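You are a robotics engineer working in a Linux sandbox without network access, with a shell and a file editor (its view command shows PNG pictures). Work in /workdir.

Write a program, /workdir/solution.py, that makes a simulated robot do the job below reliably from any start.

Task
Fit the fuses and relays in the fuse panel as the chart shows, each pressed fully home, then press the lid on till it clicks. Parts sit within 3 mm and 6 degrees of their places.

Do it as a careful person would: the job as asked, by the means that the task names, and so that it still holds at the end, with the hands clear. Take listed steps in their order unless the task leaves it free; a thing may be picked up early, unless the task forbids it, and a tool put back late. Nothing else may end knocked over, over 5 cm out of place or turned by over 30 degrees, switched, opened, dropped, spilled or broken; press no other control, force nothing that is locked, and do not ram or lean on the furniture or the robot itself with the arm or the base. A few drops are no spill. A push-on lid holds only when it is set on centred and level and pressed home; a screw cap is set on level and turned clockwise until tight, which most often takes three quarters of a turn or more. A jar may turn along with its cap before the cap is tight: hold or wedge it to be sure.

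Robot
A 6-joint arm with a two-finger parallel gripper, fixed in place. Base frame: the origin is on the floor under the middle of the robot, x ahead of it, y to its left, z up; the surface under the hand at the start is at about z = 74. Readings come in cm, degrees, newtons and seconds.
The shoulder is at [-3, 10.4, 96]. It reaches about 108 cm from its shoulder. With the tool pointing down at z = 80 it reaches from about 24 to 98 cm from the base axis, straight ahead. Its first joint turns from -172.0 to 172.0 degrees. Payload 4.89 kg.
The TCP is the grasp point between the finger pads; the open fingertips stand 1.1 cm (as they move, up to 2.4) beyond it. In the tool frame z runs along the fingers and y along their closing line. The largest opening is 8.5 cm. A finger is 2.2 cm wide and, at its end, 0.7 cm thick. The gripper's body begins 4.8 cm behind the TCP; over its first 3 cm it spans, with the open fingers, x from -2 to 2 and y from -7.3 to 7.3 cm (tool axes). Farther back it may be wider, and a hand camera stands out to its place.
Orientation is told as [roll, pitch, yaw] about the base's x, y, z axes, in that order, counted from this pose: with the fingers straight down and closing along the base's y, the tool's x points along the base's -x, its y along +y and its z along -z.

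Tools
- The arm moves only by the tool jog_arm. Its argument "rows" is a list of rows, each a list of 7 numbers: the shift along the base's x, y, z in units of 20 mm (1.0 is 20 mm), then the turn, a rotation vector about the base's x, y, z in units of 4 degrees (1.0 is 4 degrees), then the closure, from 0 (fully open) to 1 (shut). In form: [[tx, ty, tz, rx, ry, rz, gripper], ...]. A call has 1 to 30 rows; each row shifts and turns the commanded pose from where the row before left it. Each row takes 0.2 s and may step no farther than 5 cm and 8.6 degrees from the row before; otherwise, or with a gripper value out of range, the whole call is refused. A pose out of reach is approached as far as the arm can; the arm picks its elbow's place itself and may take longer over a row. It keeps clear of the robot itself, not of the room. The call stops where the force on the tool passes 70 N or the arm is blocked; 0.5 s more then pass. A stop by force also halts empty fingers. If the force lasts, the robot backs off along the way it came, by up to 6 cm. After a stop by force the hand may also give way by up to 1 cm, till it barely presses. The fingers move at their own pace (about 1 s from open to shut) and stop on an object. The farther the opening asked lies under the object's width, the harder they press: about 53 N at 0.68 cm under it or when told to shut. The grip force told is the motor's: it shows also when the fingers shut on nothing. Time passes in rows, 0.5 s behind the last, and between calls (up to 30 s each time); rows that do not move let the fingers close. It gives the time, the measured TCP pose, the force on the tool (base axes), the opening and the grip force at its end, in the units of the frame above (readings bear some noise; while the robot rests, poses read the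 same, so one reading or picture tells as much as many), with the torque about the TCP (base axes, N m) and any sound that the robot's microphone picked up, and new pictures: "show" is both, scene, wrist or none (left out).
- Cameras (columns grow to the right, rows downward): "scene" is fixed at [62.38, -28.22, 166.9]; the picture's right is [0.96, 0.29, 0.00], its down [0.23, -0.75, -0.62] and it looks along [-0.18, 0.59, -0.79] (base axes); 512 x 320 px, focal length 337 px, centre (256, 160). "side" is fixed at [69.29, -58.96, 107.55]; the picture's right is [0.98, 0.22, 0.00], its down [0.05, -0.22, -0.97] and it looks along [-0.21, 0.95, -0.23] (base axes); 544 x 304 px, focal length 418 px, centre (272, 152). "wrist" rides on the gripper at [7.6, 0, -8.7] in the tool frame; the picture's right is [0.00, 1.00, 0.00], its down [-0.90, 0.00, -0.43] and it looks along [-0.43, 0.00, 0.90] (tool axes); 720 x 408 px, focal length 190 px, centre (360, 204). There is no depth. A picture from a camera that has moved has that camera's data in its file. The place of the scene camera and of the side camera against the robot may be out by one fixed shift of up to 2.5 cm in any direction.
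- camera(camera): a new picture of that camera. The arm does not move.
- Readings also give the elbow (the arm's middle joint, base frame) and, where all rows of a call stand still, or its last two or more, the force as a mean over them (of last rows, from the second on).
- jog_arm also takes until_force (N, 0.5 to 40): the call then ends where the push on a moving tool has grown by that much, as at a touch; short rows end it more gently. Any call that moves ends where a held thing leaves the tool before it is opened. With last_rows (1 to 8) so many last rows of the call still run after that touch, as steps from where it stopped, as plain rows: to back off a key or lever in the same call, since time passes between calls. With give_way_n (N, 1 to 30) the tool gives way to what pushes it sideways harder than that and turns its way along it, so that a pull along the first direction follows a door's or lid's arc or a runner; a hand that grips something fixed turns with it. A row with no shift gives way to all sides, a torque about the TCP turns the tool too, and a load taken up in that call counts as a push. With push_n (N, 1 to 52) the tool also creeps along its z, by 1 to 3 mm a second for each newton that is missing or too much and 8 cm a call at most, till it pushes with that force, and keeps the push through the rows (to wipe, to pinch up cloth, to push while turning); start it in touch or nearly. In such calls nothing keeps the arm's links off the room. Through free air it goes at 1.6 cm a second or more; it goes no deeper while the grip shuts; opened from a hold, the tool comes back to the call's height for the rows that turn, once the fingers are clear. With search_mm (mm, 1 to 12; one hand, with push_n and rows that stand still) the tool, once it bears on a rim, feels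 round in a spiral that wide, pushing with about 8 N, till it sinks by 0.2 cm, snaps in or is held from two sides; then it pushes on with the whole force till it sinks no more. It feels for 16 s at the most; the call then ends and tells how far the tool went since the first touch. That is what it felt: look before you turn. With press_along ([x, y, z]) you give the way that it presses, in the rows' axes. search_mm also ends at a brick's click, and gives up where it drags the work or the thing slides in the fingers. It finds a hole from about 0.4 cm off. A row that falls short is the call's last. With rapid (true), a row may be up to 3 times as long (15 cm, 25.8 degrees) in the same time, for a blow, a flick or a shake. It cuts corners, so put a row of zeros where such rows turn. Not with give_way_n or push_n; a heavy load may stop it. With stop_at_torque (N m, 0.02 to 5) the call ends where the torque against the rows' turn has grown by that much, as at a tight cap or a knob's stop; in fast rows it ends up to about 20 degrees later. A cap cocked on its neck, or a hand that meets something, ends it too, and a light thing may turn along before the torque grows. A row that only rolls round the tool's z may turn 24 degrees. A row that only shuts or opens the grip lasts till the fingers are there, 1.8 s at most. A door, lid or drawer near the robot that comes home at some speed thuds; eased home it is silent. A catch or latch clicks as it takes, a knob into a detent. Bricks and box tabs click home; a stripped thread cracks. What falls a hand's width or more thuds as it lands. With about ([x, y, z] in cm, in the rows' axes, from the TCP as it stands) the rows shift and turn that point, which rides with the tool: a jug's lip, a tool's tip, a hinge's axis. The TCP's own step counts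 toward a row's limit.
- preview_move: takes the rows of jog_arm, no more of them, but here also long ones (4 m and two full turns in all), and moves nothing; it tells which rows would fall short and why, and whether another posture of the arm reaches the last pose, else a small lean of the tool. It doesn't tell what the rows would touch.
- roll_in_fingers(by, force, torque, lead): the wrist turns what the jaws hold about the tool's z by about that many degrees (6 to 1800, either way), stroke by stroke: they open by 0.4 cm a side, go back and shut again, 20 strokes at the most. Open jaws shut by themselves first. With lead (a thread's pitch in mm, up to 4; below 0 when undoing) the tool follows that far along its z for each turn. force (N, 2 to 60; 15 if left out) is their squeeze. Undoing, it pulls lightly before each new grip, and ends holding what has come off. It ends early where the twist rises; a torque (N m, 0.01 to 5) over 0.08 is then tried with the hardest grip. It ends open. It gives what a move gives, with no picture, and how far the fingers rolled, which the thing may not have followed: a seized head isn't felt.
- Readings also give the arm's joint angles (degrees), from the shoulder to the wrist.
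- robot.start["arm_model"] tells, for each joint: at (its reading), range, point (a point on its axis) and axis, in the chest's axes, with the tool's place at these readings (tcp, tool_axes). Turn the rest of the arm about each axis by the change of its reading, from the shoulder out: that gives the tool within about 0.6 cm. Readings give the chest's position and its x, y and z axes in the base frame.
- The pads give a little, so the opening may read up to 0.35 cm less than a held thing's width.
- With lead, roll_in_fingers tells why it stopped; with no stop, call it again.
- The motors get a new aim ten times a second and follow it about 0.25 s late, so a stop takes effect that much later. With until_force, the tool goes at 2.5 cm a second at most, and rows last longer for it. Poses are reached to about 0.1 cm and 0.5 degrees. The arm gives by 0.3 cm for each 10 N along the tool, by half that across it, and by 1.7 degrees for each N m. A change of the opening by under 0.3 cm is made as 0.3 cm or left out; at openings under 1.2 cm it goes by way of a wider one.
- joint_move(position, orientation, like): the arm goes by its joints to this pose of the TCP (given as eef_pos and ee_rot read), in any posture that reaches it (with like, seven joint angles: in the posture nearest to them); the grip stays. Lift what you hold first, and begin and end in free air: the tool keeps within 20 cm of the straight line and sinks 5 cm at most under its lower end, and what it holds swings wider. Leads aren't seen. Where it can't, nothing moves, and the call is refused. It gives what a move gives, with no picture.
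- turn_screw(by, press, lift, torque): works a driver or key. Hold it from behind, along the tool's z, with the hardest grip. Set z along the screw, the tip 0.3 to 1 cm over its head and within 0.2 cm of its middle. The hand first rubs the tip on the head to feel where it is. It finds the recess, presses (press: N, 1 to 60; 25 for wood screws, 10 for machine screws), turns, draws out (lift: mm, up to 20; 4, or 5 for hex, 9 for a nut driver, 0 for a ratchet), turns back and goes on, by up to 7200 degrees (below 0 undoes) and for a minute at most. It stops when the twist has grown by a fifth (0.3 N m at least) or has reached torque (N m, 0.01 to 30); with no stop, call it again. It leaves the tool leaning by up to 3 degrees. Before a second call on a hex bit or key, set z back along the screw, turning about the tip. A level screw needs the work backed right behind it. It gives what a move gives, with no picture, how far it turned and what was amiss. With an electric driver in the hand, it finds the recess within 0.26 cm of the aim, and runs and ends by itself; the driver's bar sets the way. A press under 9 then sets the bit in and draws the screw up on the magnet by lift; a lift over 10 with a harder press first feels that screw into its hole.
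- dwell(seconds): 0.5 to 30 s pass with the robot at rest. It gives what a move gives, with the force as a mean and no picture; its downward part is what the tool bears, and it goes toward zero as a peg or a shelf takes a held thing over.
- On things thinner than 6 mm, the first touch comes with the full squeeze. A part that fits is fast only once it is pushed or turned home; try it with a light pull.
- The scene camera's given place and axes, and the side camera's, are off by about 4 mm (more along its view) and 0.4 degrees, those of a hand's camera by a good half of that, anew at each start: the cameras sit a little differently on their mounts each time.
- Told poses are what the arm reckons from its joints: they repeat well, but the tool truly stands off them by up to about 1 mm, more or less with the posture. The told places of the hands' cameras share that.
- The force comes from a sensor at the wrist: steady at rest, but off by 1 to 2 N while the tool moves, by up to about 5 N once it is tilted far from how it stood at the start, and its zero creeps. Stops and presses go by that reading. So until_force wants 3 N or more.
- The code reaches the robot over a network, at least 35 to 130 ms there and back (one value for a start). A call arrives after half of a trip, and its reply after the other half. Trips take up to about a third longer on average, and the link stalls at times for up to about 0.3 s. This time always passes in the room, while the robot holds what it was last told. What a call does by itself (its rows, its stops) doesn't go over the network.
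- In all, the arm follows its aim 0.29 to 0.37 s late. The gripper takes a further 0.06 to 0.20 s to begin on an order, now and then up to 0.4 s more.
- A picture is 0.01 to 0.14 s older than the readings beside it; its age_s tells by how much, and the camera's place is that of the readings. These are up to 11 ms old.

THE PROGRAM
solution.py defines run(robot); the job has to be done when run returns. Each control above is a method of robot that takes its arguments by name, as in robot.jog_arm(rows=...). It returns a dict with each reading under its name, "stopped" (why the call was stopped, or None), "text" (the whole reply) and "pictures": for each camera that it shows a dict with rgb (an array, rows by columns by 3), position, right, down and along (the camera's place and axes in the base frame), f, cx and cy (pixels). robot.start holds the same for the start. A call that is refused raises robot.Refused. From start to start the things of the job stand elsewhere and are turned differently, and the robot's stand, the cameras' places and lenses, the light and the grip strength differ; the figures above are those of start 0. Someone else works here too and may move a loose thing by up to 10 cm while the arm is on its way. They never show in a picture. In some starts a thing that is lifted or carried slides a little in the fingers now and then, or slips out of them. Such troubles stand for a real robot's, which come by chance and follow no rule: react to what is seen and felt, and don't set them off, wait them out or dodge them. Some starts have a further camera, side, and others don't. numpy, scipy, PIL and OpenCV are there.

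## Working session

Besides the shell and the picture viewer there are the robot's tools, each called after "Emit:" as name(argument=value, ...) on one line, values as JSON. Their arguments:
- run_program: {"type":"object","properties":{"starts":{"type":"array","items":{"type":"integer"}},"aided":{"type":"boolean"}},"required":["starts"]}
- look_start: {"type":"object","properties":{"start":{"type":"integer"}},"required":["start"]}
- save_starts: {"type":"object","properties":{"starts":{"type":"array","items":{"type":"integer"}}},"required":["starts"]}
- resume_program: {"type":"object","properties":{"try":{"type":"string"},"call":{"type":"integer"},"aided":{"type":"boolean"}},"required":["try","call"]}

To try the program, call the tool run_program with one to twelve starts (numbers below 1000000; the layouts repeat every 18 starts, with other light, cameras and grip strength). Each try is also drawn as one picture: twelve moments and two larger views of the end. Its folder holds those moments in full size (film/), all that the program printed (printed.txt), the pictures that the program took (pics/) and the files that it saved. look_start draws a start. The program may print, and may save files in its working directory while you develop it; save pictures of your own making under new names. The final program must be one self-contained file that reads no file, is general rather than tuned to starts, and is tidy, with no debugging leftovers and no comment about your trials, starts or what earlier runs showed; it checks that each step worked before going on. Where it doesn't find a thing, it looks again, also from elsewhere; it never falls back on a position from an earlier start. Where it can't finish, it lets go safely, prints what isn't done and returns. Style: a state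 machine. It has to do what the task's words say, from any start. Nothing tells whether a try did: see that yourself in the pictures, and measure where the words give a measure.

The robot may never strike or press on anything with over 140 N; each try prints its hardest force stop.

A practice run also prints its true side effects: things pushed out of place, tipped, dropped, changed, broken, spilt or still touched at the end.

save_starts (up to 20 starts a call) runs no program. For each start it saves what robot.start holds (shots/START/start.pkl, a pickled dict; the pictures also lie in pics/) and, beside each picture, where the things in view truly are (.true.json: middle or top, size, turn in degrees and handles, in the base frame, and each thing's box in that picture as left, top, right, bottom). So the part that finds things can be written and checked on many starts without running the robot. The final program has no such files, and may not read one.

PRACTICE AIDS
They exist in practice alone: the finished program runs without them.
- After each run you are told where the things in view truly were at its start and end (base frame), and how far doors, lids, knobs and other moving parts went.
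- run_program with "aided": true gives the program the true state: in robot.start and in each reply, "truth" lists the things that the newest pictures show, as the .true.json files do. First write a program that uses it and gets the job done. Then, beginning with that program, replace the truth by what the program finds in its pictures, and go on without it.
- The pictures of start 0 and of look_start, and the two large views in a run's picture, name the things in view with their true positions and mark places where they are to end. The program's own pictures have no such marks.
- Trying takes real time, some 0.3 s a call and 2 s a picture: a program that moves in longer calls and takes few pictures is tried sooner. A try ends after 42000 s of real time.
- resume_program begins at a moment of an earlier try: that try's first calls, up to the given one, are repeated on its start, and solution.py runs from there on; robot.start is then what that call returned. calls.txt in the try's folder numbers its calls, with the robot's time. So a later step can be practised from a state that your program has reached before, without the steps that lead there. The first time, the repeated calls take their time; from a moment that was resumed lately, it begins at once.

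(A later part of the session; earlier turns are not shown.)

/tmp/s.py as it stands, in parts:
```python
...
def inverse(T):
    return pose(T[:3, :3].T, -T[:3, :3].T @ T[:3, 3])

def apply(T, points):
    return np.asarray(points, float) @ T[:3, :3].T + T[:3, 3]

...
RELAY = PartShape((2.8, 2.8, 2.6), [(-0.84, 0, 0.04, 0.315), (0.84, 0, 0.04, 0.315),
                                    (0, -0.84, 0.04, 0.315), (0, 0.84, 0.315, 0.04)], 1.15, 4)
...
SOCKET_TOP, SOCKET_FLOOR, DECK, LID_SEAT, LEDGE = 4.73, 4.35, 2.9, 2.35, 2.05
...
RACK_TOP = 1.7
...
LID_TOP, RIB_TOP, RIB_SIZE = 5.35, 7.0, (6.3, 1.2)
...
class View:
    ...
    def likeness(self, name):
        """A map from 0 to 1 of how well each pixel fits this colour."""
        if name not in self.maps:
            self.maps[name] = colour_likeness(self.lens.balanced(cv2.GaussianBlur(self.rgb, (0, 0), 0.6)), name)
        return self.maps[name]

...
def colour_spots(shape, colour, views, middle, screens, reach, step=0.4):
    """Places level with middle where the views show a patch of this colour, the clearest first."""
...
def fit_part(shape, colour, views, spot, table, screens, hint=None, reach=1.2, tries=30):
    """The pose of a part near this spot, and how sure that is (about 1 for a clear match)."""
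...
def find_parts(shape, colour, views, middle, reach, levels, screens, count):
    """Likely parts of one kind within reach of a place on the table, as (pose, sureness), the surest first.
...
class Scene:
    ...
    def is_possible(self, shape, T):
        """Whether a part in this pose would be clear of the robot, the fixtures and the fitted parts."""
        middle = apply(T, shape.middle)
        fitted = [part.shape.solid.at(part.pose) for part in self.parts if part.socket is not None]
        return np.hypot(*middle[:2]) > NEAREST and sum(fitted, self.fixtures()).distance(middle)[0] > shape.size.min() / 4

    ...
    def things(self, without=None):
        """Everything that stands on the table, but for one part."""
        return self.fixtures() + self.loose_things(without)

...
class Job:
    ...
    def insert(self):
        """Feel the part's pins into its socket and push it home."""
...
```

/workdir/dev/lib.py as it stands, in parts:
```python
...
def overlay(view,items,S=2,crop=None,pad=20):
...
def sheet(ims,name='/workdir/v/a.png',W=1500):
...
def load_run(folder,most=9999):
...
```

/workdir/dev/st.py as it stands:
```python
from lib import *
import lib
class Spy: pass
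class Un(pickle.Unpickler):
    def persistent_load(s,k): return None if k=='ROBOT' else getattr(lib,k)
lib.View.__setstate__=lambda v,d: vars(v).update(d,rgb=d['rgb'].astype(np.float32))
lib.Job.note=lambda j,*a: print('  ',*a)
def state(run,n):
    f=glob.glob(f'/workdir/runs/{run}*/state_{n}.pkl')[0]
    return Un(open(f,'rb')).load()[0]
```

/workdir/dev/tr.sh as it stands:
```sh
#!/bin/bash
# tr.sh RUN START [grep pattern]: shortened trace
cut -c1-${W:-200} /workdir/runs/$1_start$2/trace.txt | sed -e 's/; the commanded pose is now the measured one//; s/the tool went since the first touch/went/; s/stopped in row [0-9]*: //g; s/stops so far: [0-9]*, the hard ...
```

Emit:
run_program(starts=[28,32,33,34,35,38,40,41,42,43,45,46], aided=true)

```text
start 28: the program ran to its end; ended at 2821 s after 1128 calls; force stops 0; side effects: none; picture: runs/017_start28/film.png
truly, at the start (base frame, cm): black relay middle [45.4, 28.1, 75.4], turned -44.0 degrees; brown relay middle [39.9, 39.6, 75.4], turned 136.0 degrees; purple relay middle [57.9, 48.2, 75.4], turned 175.0 degrees; white relay middle [32.7, 45.3, 75.4], turned -153.0 degrees; orange fuse middle [61.5, 2.7, 74.4], turned -169.0 degrees; green fuse middle [97.2, 4.4, 74.4], turned 133.0 degrees; blue fuse middle [61.9, 15.2, 74.4], turned 168.0 degrees; yellow fuse middle [104.3, 11.4, 74.4], turned -122.0 degrees; red fuse middle [69.9, -1.4, 74.4], turned -105.0 degrees; green fuse middle [78.5, 24.4, 75.2], turned 123.0 degrees; yellow fuse middle [75.1, 19.0, 74.8], turned -132.0 degrees; red fuse middle [55.1, 25.1, 74.4], turned 173.0 degrees; yellow fuse middle [102.9, 23.1, 74.4], turned 139.0 degrees; orange fuse middle [90.4, 2.6, 74.4], turned -157.0 degrees; green fuse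 middle [79.8, -1.0, 74.4], turned 110.0 degrees; blue fuse middle [88.2, 25.5, 74.6], turned -69.0 degrees
truly, at the end (base frame, cm): black relay middle [64.0, 40.8, 79.1], turned -45.0 degrees; brown relay middle [67.8, 37.0, 79.1], turned -45.0 degrees; purple relay middle [71.7, 33.1, 79.2], turned -45.0 degrees; white relay middle [75.5, 29.4, 79.2], turned -45.0 degrees; orange fuse middle [65.2, 28.0, 78.9], turned -45.0 degrees; green fuse middle [72.8, 25.5, 78.9], turned -45.0 degrees; blue fuse middle [65.2, 33.1, 78.9], turned -45.0 degrees; yellow fuse middle [67.8, 30.5, 78.9], turned -45.0 degrees; red fuse middle [70.3, 28.0, 78.9], turned -45.0 degrees; green fuse middle [67.8, 25.4, 78.9], turned -45.0 degrees; yellow fuse middle [57.6, 35.6, 78.9], turned 135.0 degrees; red fuse middle [60.1, 33.1, 78.9], turned -45.0 degrees; yellow fuse middle [62.7, 30.5, 78.9], turned -45.0 degrees; orange fuse middle [60.1, 38.2, 78.9], turned -45.0 degrees; green fuse middle [62.7, 35.6, 78.9], turned 135.0 degrees; blue fuse middle [70.3, 22.9, 78.9], turned -45.0 degrees
All fuses and relays are in their sockets and the lid is on.
calls 1128 pics 257 wall 2666 cpu 234

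start 32: the program ran to its end; ended at 2294 s after 919 calls; force stops 0; side effects: none; picture: runs/017_start32/film.png
truly, at the start (base frame, cm): black relay middle [39.6, 15.2, 75.4], turned -84.0 degrees; brown relay middle [24.7, 47.9, 75.4], turned -119.0 degrees; purple relay middle [50.5, 34.1, 75.6], turned 45.0 degrees; white relay middle [45.4, 20.4, 75.4], turned 161.0 degrees; orange fuse middle [91.5, -1.5, 74.4], turned -175.0 degrees; green fuse middle [67.6, 34.7, 74.4], turned 38.0 degrees; blue fuse middle [76.9, 14.4, 75.2], turned 165.0 degrees; yellow fuse middle [89.0, 15.7, 74.4], turned 176.0 degrees; red fuse middle [92.2, 10.6, 74.4], turned 146.0 degrees; green fuse middle [69.7, -10.3, 74.4], turned -165.0 degrees; yellow fuse middle [72.7, 30.3, 74.4], turned -32.0 degrees; red fuse middle [86.1, 11.6, 74.9], turned -133.0 degrees; yellow fuse middle [80.6, 21.2, 74.4], turned 50.0 degrees; orange fuse middle [64.8, -4.7, 74.4], turned 149.0 degrees; green fuse middle [80.9, -10.0, 74.4], turned -115.0 degrees; blue fuse middle [57.4, 13.9, 74.4], turned -174.0 degrees
truly, at the end (base frame, cm): black relay middle [60.5, 30.2, 79.1], turned -45.0 degrees; brown relay middle [64.2, 26.4, 79.2], turned -45.0 degrees; white relay middle [71.9, 18.7, 79.2], turned -45.0 degrees; orange fuse middle [56.6, 27.6, 78.9], turned 135.0 degrees; blue fuse middle [66.8, 12.3, 78.9], turned 135.0 degrees; yellow fuse middle [64.2, 19.9, 78.9], turned 135.0 degrees; red fuse middle [66.8, 17.4, 78.9], turned 135.0 degrees; green fuse middle [59.1, 25.0, 78.9], turned 135.0 degrees; yellow fuse middle [59.1, 19.9, 78.9], turned 135.0 degrees; orange fuse middle [61.7, 17.4, 78.9], turned 135.0 degrees; green fuse middle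 [69.3, 14.8, 78.9], turned 135.0 degrees; blue fuse middle [61.7, 22.5, 78.9], turned 135.0 degrees; fuse panel lid middle [63.6, 21.9, 79.9], turned -45.0 degrees; chart middle [91.1, 33.6, 87.3], turned -43.0 degrees
All fuses and relays are in their sockets and the lid is on.
calls 919 pics 217 wall 2306 cpu 259

start 33: the program ran to its end; ended at 2048 s after 837 calls; force stops 0; side effects: none; picture: runs/017_start33/film.png
truly, at the start (base frame, cm): black relay middle [25.9, 35.3, 75.4], turned 63.0 degrees; brown relay middle [35.7, 45.7, 75.4], turned 75.0 degrees; purple relay middle [41.1, 23.4, 75.4], turned 63.0 degrees; white relay middle [53.2, 55.5, 75.4], turned -152.0 degrees; orange fuse middle [57.7, 1.2, 74.4], turned -160.0 degrees; green fuse middle [39.8, 34.2, 74.4], turned 84.0 degrees; blue fuse middle [74.5, 11.5, 74.4], turned 54.0 degrees; yellow fuse middle [49.7, 25.0, 74.4], turned -28.0 degrees; red fuse middle [60.4, 20.9, 74.8], turned -138.0 degrees; green fuse middle [73.4, 36.5, 74.4], turned 149.0 degrees; yellow fuse middle [61.4, 49.0, 74.4], turned -6.0 degrees; red fuse middle [66.7, 40.5, 74.4], turned 45.0 degrees; yellow fuse middle [53.0, 20.0, 74.4], turned -96.0 degrees; orange fuse middle [85.4, 25.5, 74.4], turned -66.0 degrees; green fuse middle [52.3, 10.8, 74.4], turned -85.0 degrees; blue fuse middle [80.6, 30.9, 74.4], turned 61.0 degrees
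truly, at the end (base frame, cm): black relay middle [49.9, 47.8, 79.2], turned -45.0 degrees; brown relay middle [53.7, 44.1, 79.1], turned -45.0 degrees; purple relay middle [57.5, 40.2, 79.2], turned -45.0 degrees; white relay middle [61.4, 36.5, 79.2], turned -45.0 degrees; orange fuse middle [45.9, 45.3, 78.9], turned 135.0 degrees; green fuse middle [53.6, 32.5, 78.9], turned 135.0 degrees; blue fuse middle [51.1, 40.1, 78.9], turned 135.0 degrees; yellow fuse middle [48.5, 37.6, 78.9], turned 135.0 degrees; red fuse middle [56.1, 35.1, 78.9], turned -45.0 degrees; green fuse middle [48.5, 42.7, 78.9], turned 135.0 degrees; yellow fuse middle [43.4, 42.7, 78.9], turned 135.0 degrees; red fuse middle [45.9, 40.2, 78.9], turned 135.0 degrees; yellow fuse middle [53.6, 37.6, 78.9], turned 135.0 degrees; orange fuse middle [51.1, 35.1, 78.9], turned 135.0 degrees; green fuse middle [58.7, 32.6, 78.9], turned -45.0 degrees; blue fuse middle [56.1, 30.0, 78.9], turned 135.0 degrees
All fuses and relays are in their sockets and the lid is on.
calls 837 pics 184 wall 2066 cpu 198

start 34: the program ran to its end; ended at 2019 s after 838 calls; force stops 2, the hardest at 74 N; side effects: none; picture: runs/017_start34/film.png
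truly, at the start (base frame, cm): black relay middle [48.6, 23.5, 75.4], turned 41.0 degrees; brown relay middle [53.3, 49.5, 75.4], turned -22.0 degrees; purple relay middle [36.3, 37.4, 75.4], turned -103.0 degrees; white relay middle [29.3, 64.2, 75.4], turned -102.0 degrees; orange fuse middle [58.2, 11.0, 74.4], turned -82.0 degrees; green fuse middle [59.9, 17.8, 74.4], turned 148.0 degrees; blue fuse middle [62.5, 6.5, 74.4], turned 56.0 degrees; yellow fuse middle [66.8, 12.5, 74.8], turned -178.0 degrees; red fuse middle [74.9, 5.0, 74.9], turned -75.0 degrees; green fuse middle [82.1, -6.4, 74.4], turned 15.0 degrees; yellow fuse middle [68.5, 2.3, 74.4], turned -9.0 degrees; red fuse middle [93.0, 6.1, 74.4], turned -156.0 degrees; yellow fuse middle [71.7, 14.5, 74.7], turned 176.0 degrees; orange fuse middle [75.9, 32.8, 74.4], turned -36.0 degrees; green fuse middle [84.0, 20.8, 74.8], turned -61.0 degrees; blue fuse middle [81.0, 29.2, 74.4], turned -156.0 degrees
truly, at the end (base frame, cm): black relay middle [60.5, 37.3, 79.1], turned -45.0 degrees; brown relay middle [64.3, 33.5, 79.1], turned -45.0 degrees; purple relay middle [68.1, 29.6, 79.1], turned -45.0 degrees; white relay middle [71.9, 25.8, 79.1], turned -45.0 degrees; orange fuse middle [56.6, 34.6, 78.9], turned -45.0 degrees; green fuse middle [64.2, 21.9, 78.9], turned -45.0 degrees; blue fuse middle [61.6, 29.6, 78.9], turned 135.0 degrees; yellow fuse middle [54.0, 32.1, 78.9], turned -45.0 degrees; red fuse middle [56.6, 29.6, 78.9], turned 135.0 degrees; green fuse middle [69.3, 21.9, 78.9], turned 135.0 degrees; yellow fuse middle [64.2, 27.0, 78.9], turned 135.0 degrees; red fuse middle [66.8, 24.5, 78.9], turned 135.0 degrees; yellow fuse middle [59.1, 27.0, 78.9], turned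 -45.0 degrees; blue fuse middle [66.8, 19.4, 78.9], turned -45.0 degrees; fuse panel lid middle [63.6, 29.0, 79.9], turned -45.0 degrees; chart middle [89.4, 40.7, 87.3], turned -43.0 degrees
All fuses and relays are in their sockets and the lid is on.
calls 838 pics 188 wall 1979 cpu 168

start 35: the program ran to its end; ended at 2149 s after 880 calls; force stops 0; side effects: none; picture: runs/017_start35/film.png
truly, at the start (base frame, cm): black relay middle [12.4, 44.0, 75.4], turned 114.0 degrees; brown relay middle [40.1, 26.3, 75.4], turned -88.0 degrees; purple relay middle [12.7, 61.4, 75.4], turned 178.0 degrees; white relay middle [28.2, 37.6, 75.4], turned -156.0 degrees; orange fuse middle [81.4, 16.8, 74.4], turned 67.0 degrees; green fuse middle [63.1, 36.7, 74.4], turned -115.0 degrees; blue fuse middle [57.9, 4.7, 74.4], turned -172.0 degrees; yellow fuse middle [77.1, 19.8, 74.9], turned 47.0 degrees; red fuse middle [58.1, 44.3, 74.4], turned 42.0 degrees; green fuse middle [48.6, 13.9, 74.4], turned 65.0 degrees; yellow fuse middle [58.8, 21.9, 74.4], turned -155.0 degrees; red fuse middle [69.5, 32.8, 74.4], turned 8.0 degrees; yellow fuse middle [65.6, 7.4, 74.8], turned 58.0 degrees; orange fuse middle [72.5, 3.8, 74.4], turned -75.0 degrees; green fuse middle [41.4, 16.5, 74.4], turned 23.0 degrees; blue fuse middle [52.2, 19.1, 74.4], turned -18.0 degrees
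truly, at the end (base frame, cm): black relay middle [46.3, 44.3, 79.1], turned -45.0 degrees; brown relay middle [50.1, 40.5, 79.1], turned -45.0 degrees; purple relay middle [54.0, 36.7, 79.1], turned -45.0 degrees; white relay middle [31.0, 48.8, 77.1], turned 157.0 degrees; orange fuse middle [47.5, 31.5, 78.9], turned 135.0 degrees; green fuse middle [50.1, 29.0, 78.9], turned -45.0 degrees; blue fuse middle [47.5, 36.6, 78.9], turned -45.0 degrees; yellow fuse middle [45.0, 34.1, 78.9], turned 135.0 degrees; red fuse middle [42.4, 36.6, 78.9], turned 135.0 degrees; green fuse middle [45.0, 39.2, 78.9], turned -45.0 degrees; yellow fuse middle [39.9, 39.2, 78.9], turned 135.0 degrees; red fuse middle [52.6, 31.5, 78.9], turned -45.0 degrees; yellow fuse middle [50.1, 34.1, 78.9], turned 135.0 degrees; orange fuse middle [42.4, 41.7, 78.9], turned 135.0 degrees; green fuse middle [55.2, 29.0, 78.9], turned 135.0 degrees; blue fuse middle [52.6, 26.4, 78.9], turned 135.0 degrees
Not finished: not all parts were found. The lid is not on. Not fitted: white relay.
calls 880 pics 228 wall 2171 cpu 250

start 38: the program ran to its end; ended at 1866 s after 769 calls; force stops 0; side effects: none; picture: runs/017_start38/film.png
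truly, at the start (base frame, cm): black relay middle [60.1, 59.9, 75.4], turned 33.0 degrees; brown relay middle [27.4, 46.9, 75.4], turned -61.0 degrees; purple relay middle [46.0, 30.0, 75.4], turned 176.0 degrees; white relay middle [43.6, 51.9, 76.1], turned -9.0 degrees; orange fuse middle [77.0, 40.1, 74.4], turned 120.0 degrees; green fuse middle [71.9, 46.5, 74.4], turned 126.0 degrees; blue fuse middle [91.7, 28.7, 74.4], turned 75.0 degrees; yellow fuse middle [64.0, 16.0, 74.4], turned 106.0 degrees; red fuse middle [62.3, 53.1, 74.4], turned 53.0 degrees; green fuse middle [60.2, 10.9, 74.4], turned -145.0 degrees; yellow fuse middle [45.3, 22.2, 74.4], turned 118.0 degrees; red fuse middle [55.7, 26.0, 74.4], turned 55.0 degrees; yellow fuse middle [75.5, 8.2, 74.4], turned 125.0 degrees; orange fuse middle [88.5, 16.5, 74.4], turned 158.0 degrees; green fuse middle [84.8, 32.7, 74.4], turned -136.0 degrees; blue fuse middle [73.6, 14.9, 74.7], turned -15.0 degrees
truly, at the end (base frame, cm): black relay middle [53.4, 51.4, 79.2], turned -45.0 degrees; brown relay middle [57.2, 47.5, 79.2], turned -45.0 degrees; purple relay middle [61.0, 43.7, 79.2], turned -45.0 degrees; white relay middle [64.9, 39.9, 79.2], turned -45.0 degrees; green fuse middle [57.1, 36.1, 78.9], turned -45.0 degrees; yellow fuse middle [47.0, 46.2, 78.9], turned 135.0 degrees; green fuse middle [62.2, 36.0, 78.9], turned 135.0 degrees; yellow fuse middle [52.0, 41.2, 78.9], turned 135.0 degrees; red fuse middle [59.7, 38.6, 78.9], turned 135.0 degrees; yellow fuse middle [57.2, 41.1, 78.9], turned -45.0 degrees; orange fuse middle [49.5, 48.8, 78.9], turned -45.0 degrees; green fuse middle [52.0, 46.3, 78.9], turned -45.0 degrees; blue fuse middle [59.7, 33.5, 78.9], turned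 -45.0 degrees; fuse panel lid middle [56.6, 43.1, 79.9], turned -45.0 degrees; chart middle [82.2, 58.5, 87.3], turned -46.0 degrees
All fuses and relays are in their sockets and the lid is on.
calls 769 pics 169 wall 1870 cpu 165

start 40: the program ran to its end; ended at 1969 s after 818 calls; force stops 0; side effects: none; picture: runs/017_start40/film.png
truly, at the start (base frame, cm): black relay middle [42.1, 34.1, 75.4], turned -140.0 degrees; brown relay middle [36.3, 30.0, 75.4], turned -53.0 degrees; purple relay middle [26.4, 41.7, 75.4], turned -129.0 degrees; white relay middle [19.7, 57.0, 75.4], turned 41.0 degrees; orange fuse middle [64.0, 15.9, 74.9], turned -87.0 degrees; green fuse middle [44.6, 25.0, 74.4], turned -54.0 degrees; blue fuse middle [60.3, 4.6, 74.4], turned -153.0 degrees; yellow fuse middle [61.4, 47.9, 74.4], turned 50.0 degrees; red fuse middle [52.7, 25.1, 74.4], turned 53.0 degrees; green fuse middle [47.0, 30.8, 74.4], turned -82.0 degrees; yellow fuse middle [80.1, 26.1, 74.7], turned 3.0 degrees; red fuse middle [68.6, 41.5, 74.4], turned -63.0 degrees; yellow fuse middle [91.1, 30.4, 74.4], turned 80.0 degrees; orange fuse middle [49.2, 9.1, 74.4], turned 24.0 degrees; green fuse middle [72.1, 36.1, 74.4], turned -30.0 degrees; blue fuse middle [83.7, 11.3, 74.4], turned 116.0 degrees
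truly, at the end (base frame, cm): black relay middle [49.8, 47.9, 79.1], turned -45.0 degrees; brown relay middle [53.7, 44.0, 79.2], turned -45.0 degrees; purple relay middle [57.5, 40.2, 79.2], turned -45.0 degrees; white relay middle [61.3, 36.4, 79.2], turned -45.0 degrees; orange fuse middle [51.1, 35.1, 78.9], turned 135.0 degrees; green fuse middle [58.7, 32.6, 78.9], turned -45.0 degrees; blue fuse middle [56.2, 30.0, 78.9], turned 135.0 degrees; red fuse middle [46.0, 40.2, 78.9], turned 135.0 degrees; green fuse middle [48.5, 42.7, 78.9], turned -45.0 degrees; yellow fuse middle [48.5, 37.6, 78.9], turned 135.0 degrees; red fuse middle [56.2, 35.1, 78.9], turned 135.0 degrees; yellow fuse middle [53.6, 37.6, 78.9], turned 135.0 degrees; orange fuse middle [46.0, 45.2, 78.9], turned 135.0 degrees; green fuse middle [53.6, 32.5, 78.9], turned 135.0 degrees; blue fuse middle [51.0, 40.2, 78.9], turned -45.0 degrees; fuse panel lid middle [53.0, 39.6, 79.9], turned -45.0 degrees
All fuses and relays are in their sockets and the lid is on.
calls 818 pics 180 wall 1988 cpu 184

start 41: the program ran to its end; ended at 2010 s after 852 calls; force stops 0; side effects: none; picture: runs/017_start41/film.png
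truly, at the start (base frame, cm): black relay middle [45.8, 19.5, 75.4], turned 8.0 degrees; brown relay middle [27.0, 27.6, 75.4], turned -63.0 degrees; purple relay middle [50.6, 42.8, 75.4], turned 62.0 degrees; white relay middle [35.1, 29.3, 75.4], turned 44.0 degrees; orange fuse middle [77.3, 25.1, 74.4], turned -99.0 degrees; green fuse middle [82.8, 19.4, 74.4], turned -136.0 degrees; blue fuse middle [87.5, 14.6, 74.4], turned 71.0 degrees; yellow fuse middle [68.7, -2.1, 74.4], turned -35.0 degrees; red fuse middle [61.8, 5.3, 74.4], turned -176.0 degrees; green fuse middle [51.6, 17.5, 74.4], turned -33.0 degrees; yellow fuse middle [74.6, 31.1, 74.4], turned -72.0 degrees; red fuse middle [69.3, 13.1, 75.1], turned -143.0 degrees; yellow fuse middle [75.2, -9.8, 74.4], turned 80.0 degrees; orange fuse middle [63.6, 39.5, 74.4], turned -132.0 degrees; green fuse middle [92.7, 12.7, 74.4], turned 143.0 degrees; blue fuse middle [68.9, 36.5, 74.4], turned 177.0 degrees
truly, at the end (base frame, cm): black relay middle [57.0, 33.8, 79.3], turned -45.0 degrees; brown relay middle [60.8, 29.9, 79.2], turned -45.0 degrees; purple relay middle [64.6, 26.1, 79.2], turned -45.0 degrees; white relay middle [68.4, 22.3, 79.1], turned -45.0 degrees; orange fuse middle [58.1, 20.9, 78.9], turned 135.0 degrees; green fuse middle [55.6, 28.6, 78.9], turned -45.0 degrees; blue fuse middle [58.1, 26.0, 78.9], turned 135.0 degrees; yellow fuse middle [55.6, 23.5, 78.9], turned -45.0 degrees; red fuse middle [63.2, 21.0, 78.9], turned -45.0 degrees; green fuse middle [60.7, 18.4, 78.9], turned -45.0 degrees; yellow fuse middle [50.5, 28.6, 78.9], turned -45.0 degrees; red fuse middle [53.0, 26.1, 78.9], turned 135.0 degrees; yellow fuse middle [60.7, 23.5, 78.9], turned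 -45.0 degrees; orange fuse middle [53.1, 31.1, 78.9], turned -45.0 degrees; green fuse middle [65.8, 18.4, 78.9], turned 135.0 degrees; blue fuse middle [63.2, 15.8, 78.9], turned 135.0 degrees
All fuses and relays are in their sockets and the lid is on.
calls 852 pics 189 wall 1991 cpu 182

start 42: the program ran to its end; ended at 2332 s after 918 calls; force stops 0; side effects: none; picture: runs/017_start42/film.png
truly, at the start (base frame, cm): black relay middle [46.1, 33.1, 75.4], turned -177.0 degrees; brown relay middle [50.1, 21.2, 75.4], turned 58.0 degrees; purple relay middle [25.5, 41.6, 75.4], turned 138.0 degrees; white relay middle [33.7, 34.1, 75.4], turned 45.0 degrees; orange fuse middle [65.9, 12.0, 74.4], turned -61.0 degrees; green fuse middle [92.6, 12.5, 74.8], turned 137.0 degrees; blue fuse middle [102.2, 6.7, 74.4], turned 164.0 degrees; yellow fuse middle [70.6, 40.4, 74.4], turned -93.0 degrees; red fuse middle [85.3, 24.2, 74.4], turned 158.0 degrees; green fuse middle [93.9, -0.6, 74.4], turned 119.0 degrees; yellow fuse middle [59.6, 16.6, 74.4], turned 38.0 degrees; red fuse middle [75.5, 5.8, 74.8], turned 45.0 degrees; yellow fuse middle [71.2, 0.3, 74.4], turned 85.0 degrees; orange fuse middle [80.9, 28.5, 74.4], turned 57.0 degrees; green fuse middle [85.9, 19.8, 74.4], turned -133.0 degrees; blue fuse middle [89.0, -4.1, 74.4], turned 120.0 degrees
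truly, at the end (base frame, cm): black relay middle [64.0, 33.8, 79.1], turned -45.0 degrees; brown relay middle [67.8, 29.9, 79.1], turned -45.0 degrees; purple relay middle [71.6, 26.1, 79.1], turned -45.0 degrees; white relay middle [75.4, 22.3, 79.1], turned -45.0 degrees; orange fuse middle [65.2, 20.9, 78.9], turned -45.0 degrees; green fuse middle [62.7, 28.6, 78.9], turned -45.0 degrees; blue fuse middle [65.2, 26.0, 78.9], turned -45.0 degrees; yellow fuse middle [62.6, 23.5, 78.9], turned -45.0 degrees; red fuse middle [60.1, 26.0, 78.9], turned -45.0 degrees; green fuse middle [72.9, 18.4, 78.9], turned -45.0 degrees; yellow fuse middle [57.5, 28.6, 78.9], turned -45.0 degrees; red fuse middle [70.3, 20.9, 78.9], turned -45.0 degrees; yellow fuse middle [67.8, 23.5, 78.9], turned -45.0 degrees; orange fuse middle [60.1, 31.1, 78.9], turned -45.0 degrees; green fuse middle [67.7, 18.4, 78.9], turned -45.0 degrees; blue fuse middle [70.3, 15.8, 78.9], turned -45.0 degrees
All fuses and relays are in their sockets and the lid is on.
calls 918 pics 195 wall 2280 cpu 174

start 43: the program ran to its end; ended at 2087 s after 829 calls; force stops 1, the hardest at 70 N; side effects: none; picture: runs/017_start43/film.png
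truly, at the start (base frame, cm): black relay middle [21.8, 36.9, 75.4], turned -86.0 degrees; brown relay middle [48.6, 51.7, 75.4], turned 128.0 degrees; purple relay middle [38.0, 31.7, 75.4], turned 96.0 degrees; white relay middle [57.7, 50.6, 75.4], turned -68.0 degrees; orange fuse middle [51.1, 17.5, 74.4], turned 150.0 degrees; green fuse middle [69.3, 41.0, 74.4], turned -75.0 degrees; blue fuse middle [84.2, 26.1, 74.4], turned -115.0 degrees; yellow fuse middle [48.3, 29.3, 74.4], turned 156.0 degrees; red fuse middle [73.8, 36.6, 74.4], turned 44.0 degrees; green fuse middle [88.7, 21.0, 74.4], turned -118.0 degrees; yellow fuse middle [54.4, 23.0, 74.4], turned -34.0 degrees; red fuse middle [88.9, 9.1, 74.4], turned -56.0 degrees; yellow fuse middle [62.2, 12.1, 74.4], turned -162.0 degrees; orange fuse middle [65.6, 5.6, 74.4], turned 170.0 degrees; green fuse middle [71.2, 34.9, 74.4], turned -56.0 degrees; blue fuse middle [98.4, 15.2, 74.4], turned -90.0 degrees
truly, at the end (base frame, cm): black relay middle [56.9, 40.8, 79.1], turned -45.0 degrees; brown relay middle [60.8, 37.0, 79.1], turned -45.0 degrees; purple relay middle [64.6, 33.1, 79.2], turned -45.0 degrees; white relay middle [68.4, 29.3, 79.1], turned -45.0 degrees; orange fuse middle [58.1, 28.0, 78.9], turned 135.0 degrees; blue fuse middle [63.2, 22.9, 78.9], turned 135.0 degrees; yellow fuse middle [50.5, 35.6, 78.9], turned 135.0 degrees; red fuse middle [53.0, 33.1, 78.9], turned -45.0 degrees; green fuse middle [65.8, 25.4, 78.9], turned 135.0 degrees; yellow fuse middle [55.6, 30.5, 78.9], turned -45.0 degrees; red fuse middle [63.2, 28.0, 78.9], turned 135.0 degrees; yellow fuse middle [60.7, 30.5, 78.9], turned -45.0 degrees; orange fuse middle [53.0, 38.2, 78.9], turned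 135.0 degrees; blue fuse middle [58.1, 33.1, 78.9], turned -45.0 degrees; fuse panel lid middle [60.1, 32.5, 79.9], turned -45.0 degrees; chart middle [88.2, 42.1, 87.3], turned -45.0 degrees
All fuses and relays are in their sockets and the lid is on.
calls 829 pics 183 wall 2077 cpu 186

start 45: the program ran to its end; ended at 1986 s after 825 calls; force stops 0; side effects: none; picture: runs/017_start45/film.png
truly, at the start (base frame, cm): black relay middle [35.4, 20.6, 75.4], turned -156.0 degrees; brown relay middle [24.9, 69.1, 75.4], turned 68.0 degrees; purple relay middle [29.0, 34.6, 75.4], turned -113.0 degrees; white relay middle [23.3, 43.5, 75.4], turned 153.0 degrees; orange fuse middle [48.1, 7.9, 74.4], turned -20.0 degrees; green fuse middle [76.1, -1.8, 74.4], turned -70.0 degrees; blue fuse middle [67.7, 34.7, 74.4], turned 0.0 degrees; yellow fuse middle [55.6, 3.4, 74.4], turned -33.0 degrees; red fuse middle [42.0, 23.4, 74.4], turned 106.0 degrees; green fuse middle [75.7, 27.1, 74.4], turned -122.0 degrees; yellow fuse middle [45.6, 14.2, 74.4], turned -177.0 degrees; red fuse middle [66.1, 21.5, 74.4], turned -147.0 degrees; yellow fuse middle [80.3, 12.1, 74.4], turned 130.0 degrees; orange fuse middle [58.6, 45.2, 74.4], turned 56.0 degrees; green fuse middle [37.9, 29.9, 74.4], turned 103.0 degrees; blue fuse middle [82.7, 22.9, 74.4], turned -53.0 degrees
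truly, at the end (base frame, cm): black relay middle [49.9, 40.8, 79.2], turned -45.0 degrees; purple relay middle [57.5, 33.2, 79.1], turned -45.0 degrees; white relay middle [61.3, 29.4, 79.1], turned -45.0 degrees; orange fuse middle [46.0, 38.2, 78.9], turned -45.0 degrees; green fuse middle [58.7, 25.4, 78.9], turned 135.0 degrees; blue fuse middle [56.2, 22.9, 78.9], turned 135.0 degrees; yellow fuse middle [48.5, 30.5, 78.9], turned -45.0 degrees; red fuse middle [56.2, 28.0, 78.9], turned -45.0 degrees; green fuse middle [48.5, 35.6, 78.9], turned 135.0 degrees; yellow fuse middle [43.4, 35.6, 78.9], turned -45.0 degrees; red fuse middle [45.9, 33.1, 78.9], turned -45.0 degrees; yellow fuse middle [53.6, 30.5, 78.9], turned 135.0 degrees; orange fuse middle [51.1, 28.0, 78.9], turned -45.0 degrees; green fuse middle [53.6, 25.4, 78.9], turned 135.0 degrees; blue fuse middle [51.1, 33.1, 78.9], turned 135.0 degrees; fuse panel lid middle [53.0, 32.5, 79.9], turned -45.0 degrees
All fuses and relays are in their sockets and the lid is on.
calls 825 pics 182 wall 2005 cpu 186

start 46: the program ran to its end; ended at 2015 s after 826 calls; force stops 0; side effects: none; picture: runs/017_start46/film.png
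truly, at the start (base frame, cm): black relay middle [45.4, 28.1, 75.4], turned -44.0 degrees; brown relay middle [39.9, 39.6, 75.4], turned 136.0 degrees; purple relay middle [57.9, 48.2, 75.4], turned 175.0 degrees; white relay middle [32.7, 45.3, 75.4], turned -153.0 degrees; orange fuse middle [61.5, 2.7, 74.4], turned -169.0 degrees; green fuse middle [97.2, 4.4, 74.4], turned 133.0 degrees; blue fuse middle [61.9, 15.2, 74.4], turned 168.0 degrees; yellow fuse middle [104.3, 11.4, 74.4], turned -122.0 degrees; red fuse middle [69.9, -1.4, 74.4], turned -105.0 degrees; green fuse middle [78.5, 24.4, 75.2], turned 123.0 degrees; yellow fuse middle [75.1, 19.0, 74.8], turned -132.0 degrees; red fuse middle [55.1, 25.1, 74.4], turned 173.0 degrees; yellow fuse middle [102.9, 23.1, 74.4], turned 139.0 degrees; orange fuse middle [90.4, 2.6, 74.4], turned -157.0 degrees; green fuse middle [79.8, -1.0, 74.4], turned 110.0 degrees; blue fuse middle [88.2, 25.5, 74.6], turned -69.0 degrees
truly, at the end (base frame, cm): black relay middle [64.0, 40.8, 79.2], turned -45.0 degrees; brown relay middle [67.8, 37.0, 79.1], turned -45.0 degrees; purple relay middle [71.6, 33.1, 79.2], turned -45.0 degrees; white relay middle [75.5, 29.4, 79.2], turned -45.0 degrees; orange fuse middle [65.2, 28.0, 78.9], turned -45.0 degrees; green fuse middle [72.9, 25.5, 78.9], turned -45.0 degrees; blue fuse middle [65.2, 33.1, 78.9], turned -45.0 degrees; yellow fuse middle [67.8, 30.5, 78.9], turned -45.0 degrees; red fuse middle [70.3, 28.0, 78.9], turned -45.0 degrees; green fuse middle [67.8, 25.4, 78.9], turned -45.0 degrees; yellow fuse middle [57.6, 35.6, 78.9], turned 135.0 degrees; red fuse middle [60.1, 33.1, 78.9], turned -45.0 degrees; yellow fuse middle [62.7, 30.5, 78.9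], turned -45.0 degrees; orange fuse middle [60.1, 38.2, 78.9], turned -45.0 degrees; green fuse middle [62.7, 35.6, 78.9], turned -45.0 degrees; fuse panel lid middle [67.2, 32.5, 79.9], turned -45.0 degrees
All fuses and relays are in their sockets and the lid is on.
calls 826 pics 183 wall 2032 cpu 201
```

```bash
cd /workdir; python3 dev/sum.py 017; W=170 dev/tr.sh 017 41 | grep -A14 "insert black relay"; W=170 dev/tr.sh 017 41 | grep "seated black"; echo; W=150 dev/tr.sh 017 35 | sed -n '/inspect white relay/,$p' | grep -v choose | head -70
```

```text
017_start28 read_chart:2 survey:1 inspect:58 take:57 lay:12 stand:22 insert:19 confirm:16 pressed:2 !stopped in row 15: the:1 dropped:6 search:7 !stopped in row 30: the:1 drag:2 !stopped in row 20: the:1 !stopped in row 25: the:1 !stopped in row 19: the:1 !stopped in row 9: the:1 check_panel:1 find_lid:1 set_lid:1 {'red fuse': (1, 4), 'green fuse': (7, 14)}
017_start32 read_chart:2 survey:1 inspect:46 take:45 stand:17 insert:16 confirm:17 lay:9 !stopped in row 7: the:1 dropped:3 search:4 pressed:2 !stopped in row 30: the:1 !stopped in row 17: the:1 check_panel:2 find_lid:1 set_lid:1 {'brown relay': (1, 5), 'blue fuse': (3, 3)}
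017_start33 overview:2 read_chart:2 survey:1 inspect:42 take:42 lay:10 stand:16 insert:16 confirm:16 check_panel:1 find_lid:1 set_lid:1 {}
017_start34 read_chart:2 survey:1 inspect:43 take:42 lay:9 stand:16 insert:16 confirm:16 search:1 check_panel:1 find_lid:1 set_lid:1 {'blue fuse': (2, 4)}
017_start35 read_chart:2 survey:7 inspect:42 take:39 lay:8 stand:16 insert:15 confirm:15 !stopped in row 13: the:1 dropped:1 search:4 pressed:1 {}
017_start38 read_chart:2 survey:1 inspect:39 take:39 lay:8 stand:15 insert:16 confirm:16 check_panel:1 find_lid:1 set_lid:1 {}
017_start40 overview:2 read_chart:2 survey:1 inspect:41 take:41 lay:9 stand:16 insert:16 confirm:16 check_panel:1 find_lid:1 set_lid:1 {}
017_start41 read_chart:2 survey:1 inspect:44 take:44 lay:11 stand:17 insert:16 confirm:16 !stopped in row 25: the:1 dropped:1 search:1 check_panel:1 find_lid:1 set_lid:1 {}
017_start42 read_chart:2 survey:1 inspect:47 take:47 lay:13 stand:16 insert:16 confirm:16 pressed:1 drag:1 check_panel:1 find_lid:1 set_lid:1 {}
017_start43 read_chart:2 survey:1 inspect:42 take:41 lay:8 stand:16 insert:16 confirm:16 search:1 pressed:2 check_panel:1 find_lid:1 set_lid:1 {}
017_start45 read_chart:2 survey:1 inspect:42 take:41 lay:8 stand:16 insert:16 confirm:16 search:1 pressed:1 check_panel:1 find_lid:1 set_lid:1 {'purple relay': (2, 4)}
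017_start46 read_chart:2 survey:1 inspect:41 take:41 lay:8 stand:16 insert:16 confirm:16 !the place is not free:1 dropped:1 search:1 check_panel:1 find_lid:1 set_lid:1 {}
503 pic 114 t 1171.9 insert black relay set 0 mv 2
 hold [-0.08 0.02 0.09] [0.01 0.03 0.02] 0.81 2.81
 line up [0.02 -0.09 -0.04] 0.76
 call 507 touch [0.5 -0.5 0.3]
 touch [0.04 -0.02 0.98]
 mark 507
 call 508 went: [0.08, -0.21, -0.44] | SANK; the commanded pose is now
 sought [0.09 -0.03 0.48] [-0.68 0.37 8.87] 
 call 509 heard: snap [-6.8 0.6 36.1]
 call 510 touch [-3.7 -0.8 6.3]
 pushed [0.05 0.17 -0.3 ] [-3.7 -0.8 6.3] heard: snap
512 pic 115 t 1202.3 confirm black relay set 0 mv 2
 seated black relay 0.92 0.31
515 pic 116 t 1210.6 choose
515 pic 116 t 1210.6 inspect white relay set 0 mv 0
 seated black relay 0.92 0.31
 seated black relay 0.79 0.16

325 pic 77 t 794.3 inspect white relay set 0 mv 0
 refit 2 0.83 0.8 [-15.96 -13.41 1.4 ] [0.36 0.93 -0. ]
329 pic 79 t 802.4 take white relay set 0 mv 0
 refit 3 0.83 0.87 [-15.97 -13.41 1.4 ] [0.37 0.93 -0. ]
 grasp lay 0 4.0 1.78 0.01
336 pic 80 t 823.5 lay white relay set 0 mv 1
 hold [-0. -0.02 0.06] [-0.02 -0.05 -0.05] 0.8 2.81
 call 340 touch [-0.1 -0.1 -0.1]
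343 pic 81 t 838.9 inspect white relay set 0 mv 1
 refit 2 0.81 0.84 [-23.91 -15.06 1.4 ] [0.85 -0.52 0. ]
347 pic 83 t 847.7 take white relay set 0 mv 1
 refit 3 0.73 0.68 [-23.89 -15.06 1.39] [0.85 -0.52 0. ]
 grasp stand 0 4.0 1.07 40.0
354 pic 84 t 867.0 stand white relay set 0 mv 2
 call 355 the held thing left the tool [-0.8 -1.1 -0.2]
 blocked: the held thing left the tool 
355 pic 84 t 870.2 recover white relay set 0 mv 2
356 pic 84 t 871.1 dropped white relay set 0 mv 2
357 pic 84 t 873.0 search white relay set 0 mv 2
 search 0.45 [-22.72 -3.38 1.8 ]
363 pic 87 t 885.6 inspect green fuse set 0 mv 0
 refit 1 0.88 0.88 [15.62 -16.05 0.46] [0.93 0.36 0. ]
365 pic 88 t 891.1 take green fuse set 0 mv 0
 refit 2 0.72 0.58 [15.66 -16.03 0.45] [0.94 0.35 0. ]
 grasp stand 0 4.12 -0.64 40.0
372 pic 89 t 910.4 stand green fuse set 0 mv 1
 hold [0.03 -0.01 0.11] [0. 0.04 -0.01] 0.66 2.87
 line up [0. 0.03 0.05] 0.82
 call 376 touch [-1.1 0.8 -2.7]
 rack [0.02 0.02 -0.21] [-1.1 0.8 -2.7]
379 pic 90 t 927.0 inspect green fuse set 0 mv 1
 refit 1 0.66 0.66 [21.23 -5.08 2.9 ] [-0. 0. 1.]
381 pic 91 t 931.2 take green fuse set 0 mv 1
 key 1
 refit 2 0.64 0.6 [21.27 -5.02 2.73] [-0. 0. 1.]
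 key 1
 grasp insert 1 2.09 1.73 0.0
388 pic 92 t 947.7 insert green fuse set 0 mv 2
 hold [-0.03 -0.04 -0.03] [0.01 0. 0.01] 0.57 0.88
 line up [-0.08 0.01 0.06] 0.8
 touch [0.04 0. 1. ]
 mark 392
 call 393 went: [0.04, 0.0, -0.85] | heard: snap | it sank and bears again, or is held from two 
 sought [0.12 -0.01 -0.15] [-0.5 -2.63 8.63] heard: snap
 call 394 touch [-0.1 -0.5 0.6]
 pushed [0.12 -0.01 -0.15] [-0.1 -0.5 0.6] heard: snap
396 pic 93 t 966.3 confirm green fuse set 0 mv 2
 seated green fuse 0.75 0.1
398 pic 94 t 972.1 inspect green fuse set 0 mv 0
 refit 1 0.93 0.93 [8.72 -19.87 0.46] [0.92 -0.38 0. ]
400 pic 95 t 975.8 take green fuse set 0 mv 0
 refit 2 0.79 0.67 [8.74 -19.86 0.45] [0.93 -0.38 0. ]
 grasp stand 0 4.12 -0.59 40.0
407 pic 96 t 994.3 stand green fuse set 0 mv 1
 hold [-0.05 -0.02 0.19] [-0.01 0.06 -0. ] 0.63 2.87
 line up [-0.02 0.02 0.04] 0.85
 call 411 touch [-0.6 0.5 -2.8]
 rack [0.01 0.01 -0.26] [-0.6 0.5 -2.8]
414 pic 97 t 1009.7 inspect green fuse set 0 mv 1
 refit 1 0.67 0.68 [21.27 -5.18 2.86] [-0. 0. 1.]
416 pic 98 t 1013.9 take green fuse set 0 mv 1
 key 1
 refit 2 0.64 0.59 [21.28 -5.18 2.86] [-0. 0. 1.]
 key 1
 grasp insert 1 2.09 1.74 0.0
423 pic 99 t 1030.3 insert green fuse set 0 mv 2
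 hold [-0.03 -0.03 0.11] [0.01 -0. -0.02] 0.57 0.88
 line up [-0.03 0.01 0.05] 0.8
 touch [-0.03 0. 1.02]
 mark 428
```

```bash
cd /workdir; W=150 dev/tr.sh 017 35 | grep -A3 "\(survey\|search\|inspect\) white\| survey" | grep -v "choose\|--" | tail -45; cd dev; cat > /tmp/w3.py <<'E'
import sys; sys.path.insert(0,'/workdir/dev')
from st import *
d,lens,V=load_run('/workdir/runs/017_start35',88); j=state('017_start35',363); sc=j.scene
vs=V[84:87]; P=sc.panel
t=[t for v in vs for t in v.truth if t['name']=='white relay'][0]; print(t, apply(inverse(P),t['centre']))
c=np.array(t['centre']); mid=c*(1,1,0)+sc.table*Z+(2,2,0)
R=find_parts(RELAY,'white',vs,mid,18,(0,RACK_TOP,SOCKET_TOP,LID_TOP),sc.things(),1)
for T,s in R: print(s,apply(inverse(P)@T,RELAY.middle),sc.is_possible(RELAY,T),T[2,:3])
for lv in (0,RACK_TOP,SOCKET_TOP,LID_TOP): print(lv,apply(inverse(P),colour_spots(RELAY,'white',vs,mid+lv*Z,sc.things(),18)))
T,s=fit_part(RELAY,'white',vs,c+.5*Z,sc.table,sc.things()); print(s,apply(inverse(P)@T,RELAY.middle),T[2,:3])
ims=[overlay(v,[(RELAY,T,(255,0,255))],3,c,70) for v in vs]
for v in vs: v.rgb=np.dstack([v.likeness('white')*255]*3); ims.append(overlay(v,[],3,c,70))
sheet(ims,W=1300)
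E
OMP_NUM_THREADS=1 python3 /tmp/w3.py
```

```text
24 pic 12 t 70.6 survey
 lid 0.78 0.78 [-32.17 18.17 -0. ]
40 pic 20 t 100.7 inspect yellow fuse set 0 mv 0
325 pic 77 t 794.3 inspect white relay set 0 mv 0
 refit 2 0.83 0.8 [-15.96 -13.41 1.4 ] [0.36 0.93 -0. ]
329 pic 79 t 802.4 take white relay set 0 mv 0
 refit 3 0.83 0.87 [-15.97 -13.41 1.4 ] [0.37 0.93 -0. ]
343 pic 81 t 838.9 inspect white relay set 0 mv 1
 refit 2 0.81 0.84 [-23.91 -15.06 1.4 ] [0.85 -0.52 0. ]
347 pic 83 t 847.7 take white relay set 0 mv 1
 refit 3 0.73 0.68 [-23.89 -15.06 1.39] [0.85 -0.52 0. ]
357 pic 84 t 873.0 search white relay set 0 mv 2
 search 0.45 [-22.72 -3.38 1.8 ]
363 pic 87 t 885.6 inspect green fuse set 0 mv 0
749 pic 163 t 1836.7 survey purple relay set 0 mv 2
 lid 0.83 0.82 [-32.15 18.22 0.01]
 found white relay 0.52 [-55. -39.]
769 pic 173 t 1873.6 inspect white relay set 0 mv 0
 refit 2 -0.02 -0.01 [-54.87 -41.03 2.22] [-0.19 -0.91 0.36]
773 pic 175 t 1892.6 search white relay set 0 mv 0
 search 0.26 [-52.23 -50.69 1.41]
 search 0.24 [-37.45 -46.08 1.41]
 search 0.21 [-60.02 -47.07 2.45]
779 pic 178 t 1906.0 survey white relay set 1 mv 0
 lid 0.83 0.82 [-32.15 18.2 0.02]
799 pic 188 t 1945.7 survey white relay set 1 mv 0
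 lid 0.79 0.74 [-32.16 18.22 -0. ]
 found white relay 0.33 [-11. -3.]
819 pic 198 t 1988.6 inspect white relay set 0 mv 0
 refit 2 0.21 0.36 [-12.38 -2.16 1.4 ] [0.04 -1. 0. ]
823 pic 200 t 2009.9 search white relay set 0 mv 0
829 pic 203 t 2023.2 survey white relay set 1 mv 0
 lid 0.81 0.8 [-32.15 18.22 0. ]
 found white relay 0.36 [-60. -38.]
849 pic 213 t 2058.9 inspect white relay set 0 mv 0
 refit 2 -0.17 -0.17 [-59.36 -39.43 1.4 ] [-1. 0.02 -0. ]
853 pic 215 t 2083.4 search white relay set 0 mv 0
 search 0.3 [-41.17 -45.21 1.41]
 search 0.08 [-69.12 -46.31 2.45]
 search 0.04 [-57.24 -48.4 2.45]
859 pic 218 t 2096.6 survey white relay set 1 mv 0
 lid 0.82 0.82 [-32.16 18.2 -0. ]
879 pic 228 t 2136.5 survey white relay set 1 mv 0
879 pic 228 t 2136.5 finish white relay set 1 mv 0
{'name': 'white relay', 'centre': [31.0, 48.8, 77.1], 'size': [2.8, 2.8, 3.8], 'yaw': 157.0, 'tilt': 90, 'foot_top_z': [75.7, 78.5]} [-22.05  -4.02   2.99]
0.5281858339003429 [-22.6   -3.71   2.05] False [-0.  1. -0.]
0.06316469907362174 [-22.27  11.64   1.39] True [0. 1. 0.]
0 [[-22.33  -1.48   1.95]
 [-22.04  11.82   1.95]]
1.7 [[-22.05  -2.89   3.65]
 [-22.89   9.84   3.65]
 [-43.83   1.94   3.65]]
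4.73 [[-22.06  -5.72   6.69]
 [-40.72  -0.61   6.68]
 [-24.02   5.31   6.68]]
5.35 [[-22.06  -6.28   7.31]
 [-39.87  -1.46   7.3 ]
 [-24.31   4.47   7.3 ]]
0.7957750566972612 [-22.3   -4.58   3.05] [-0.  1. -0.]
```

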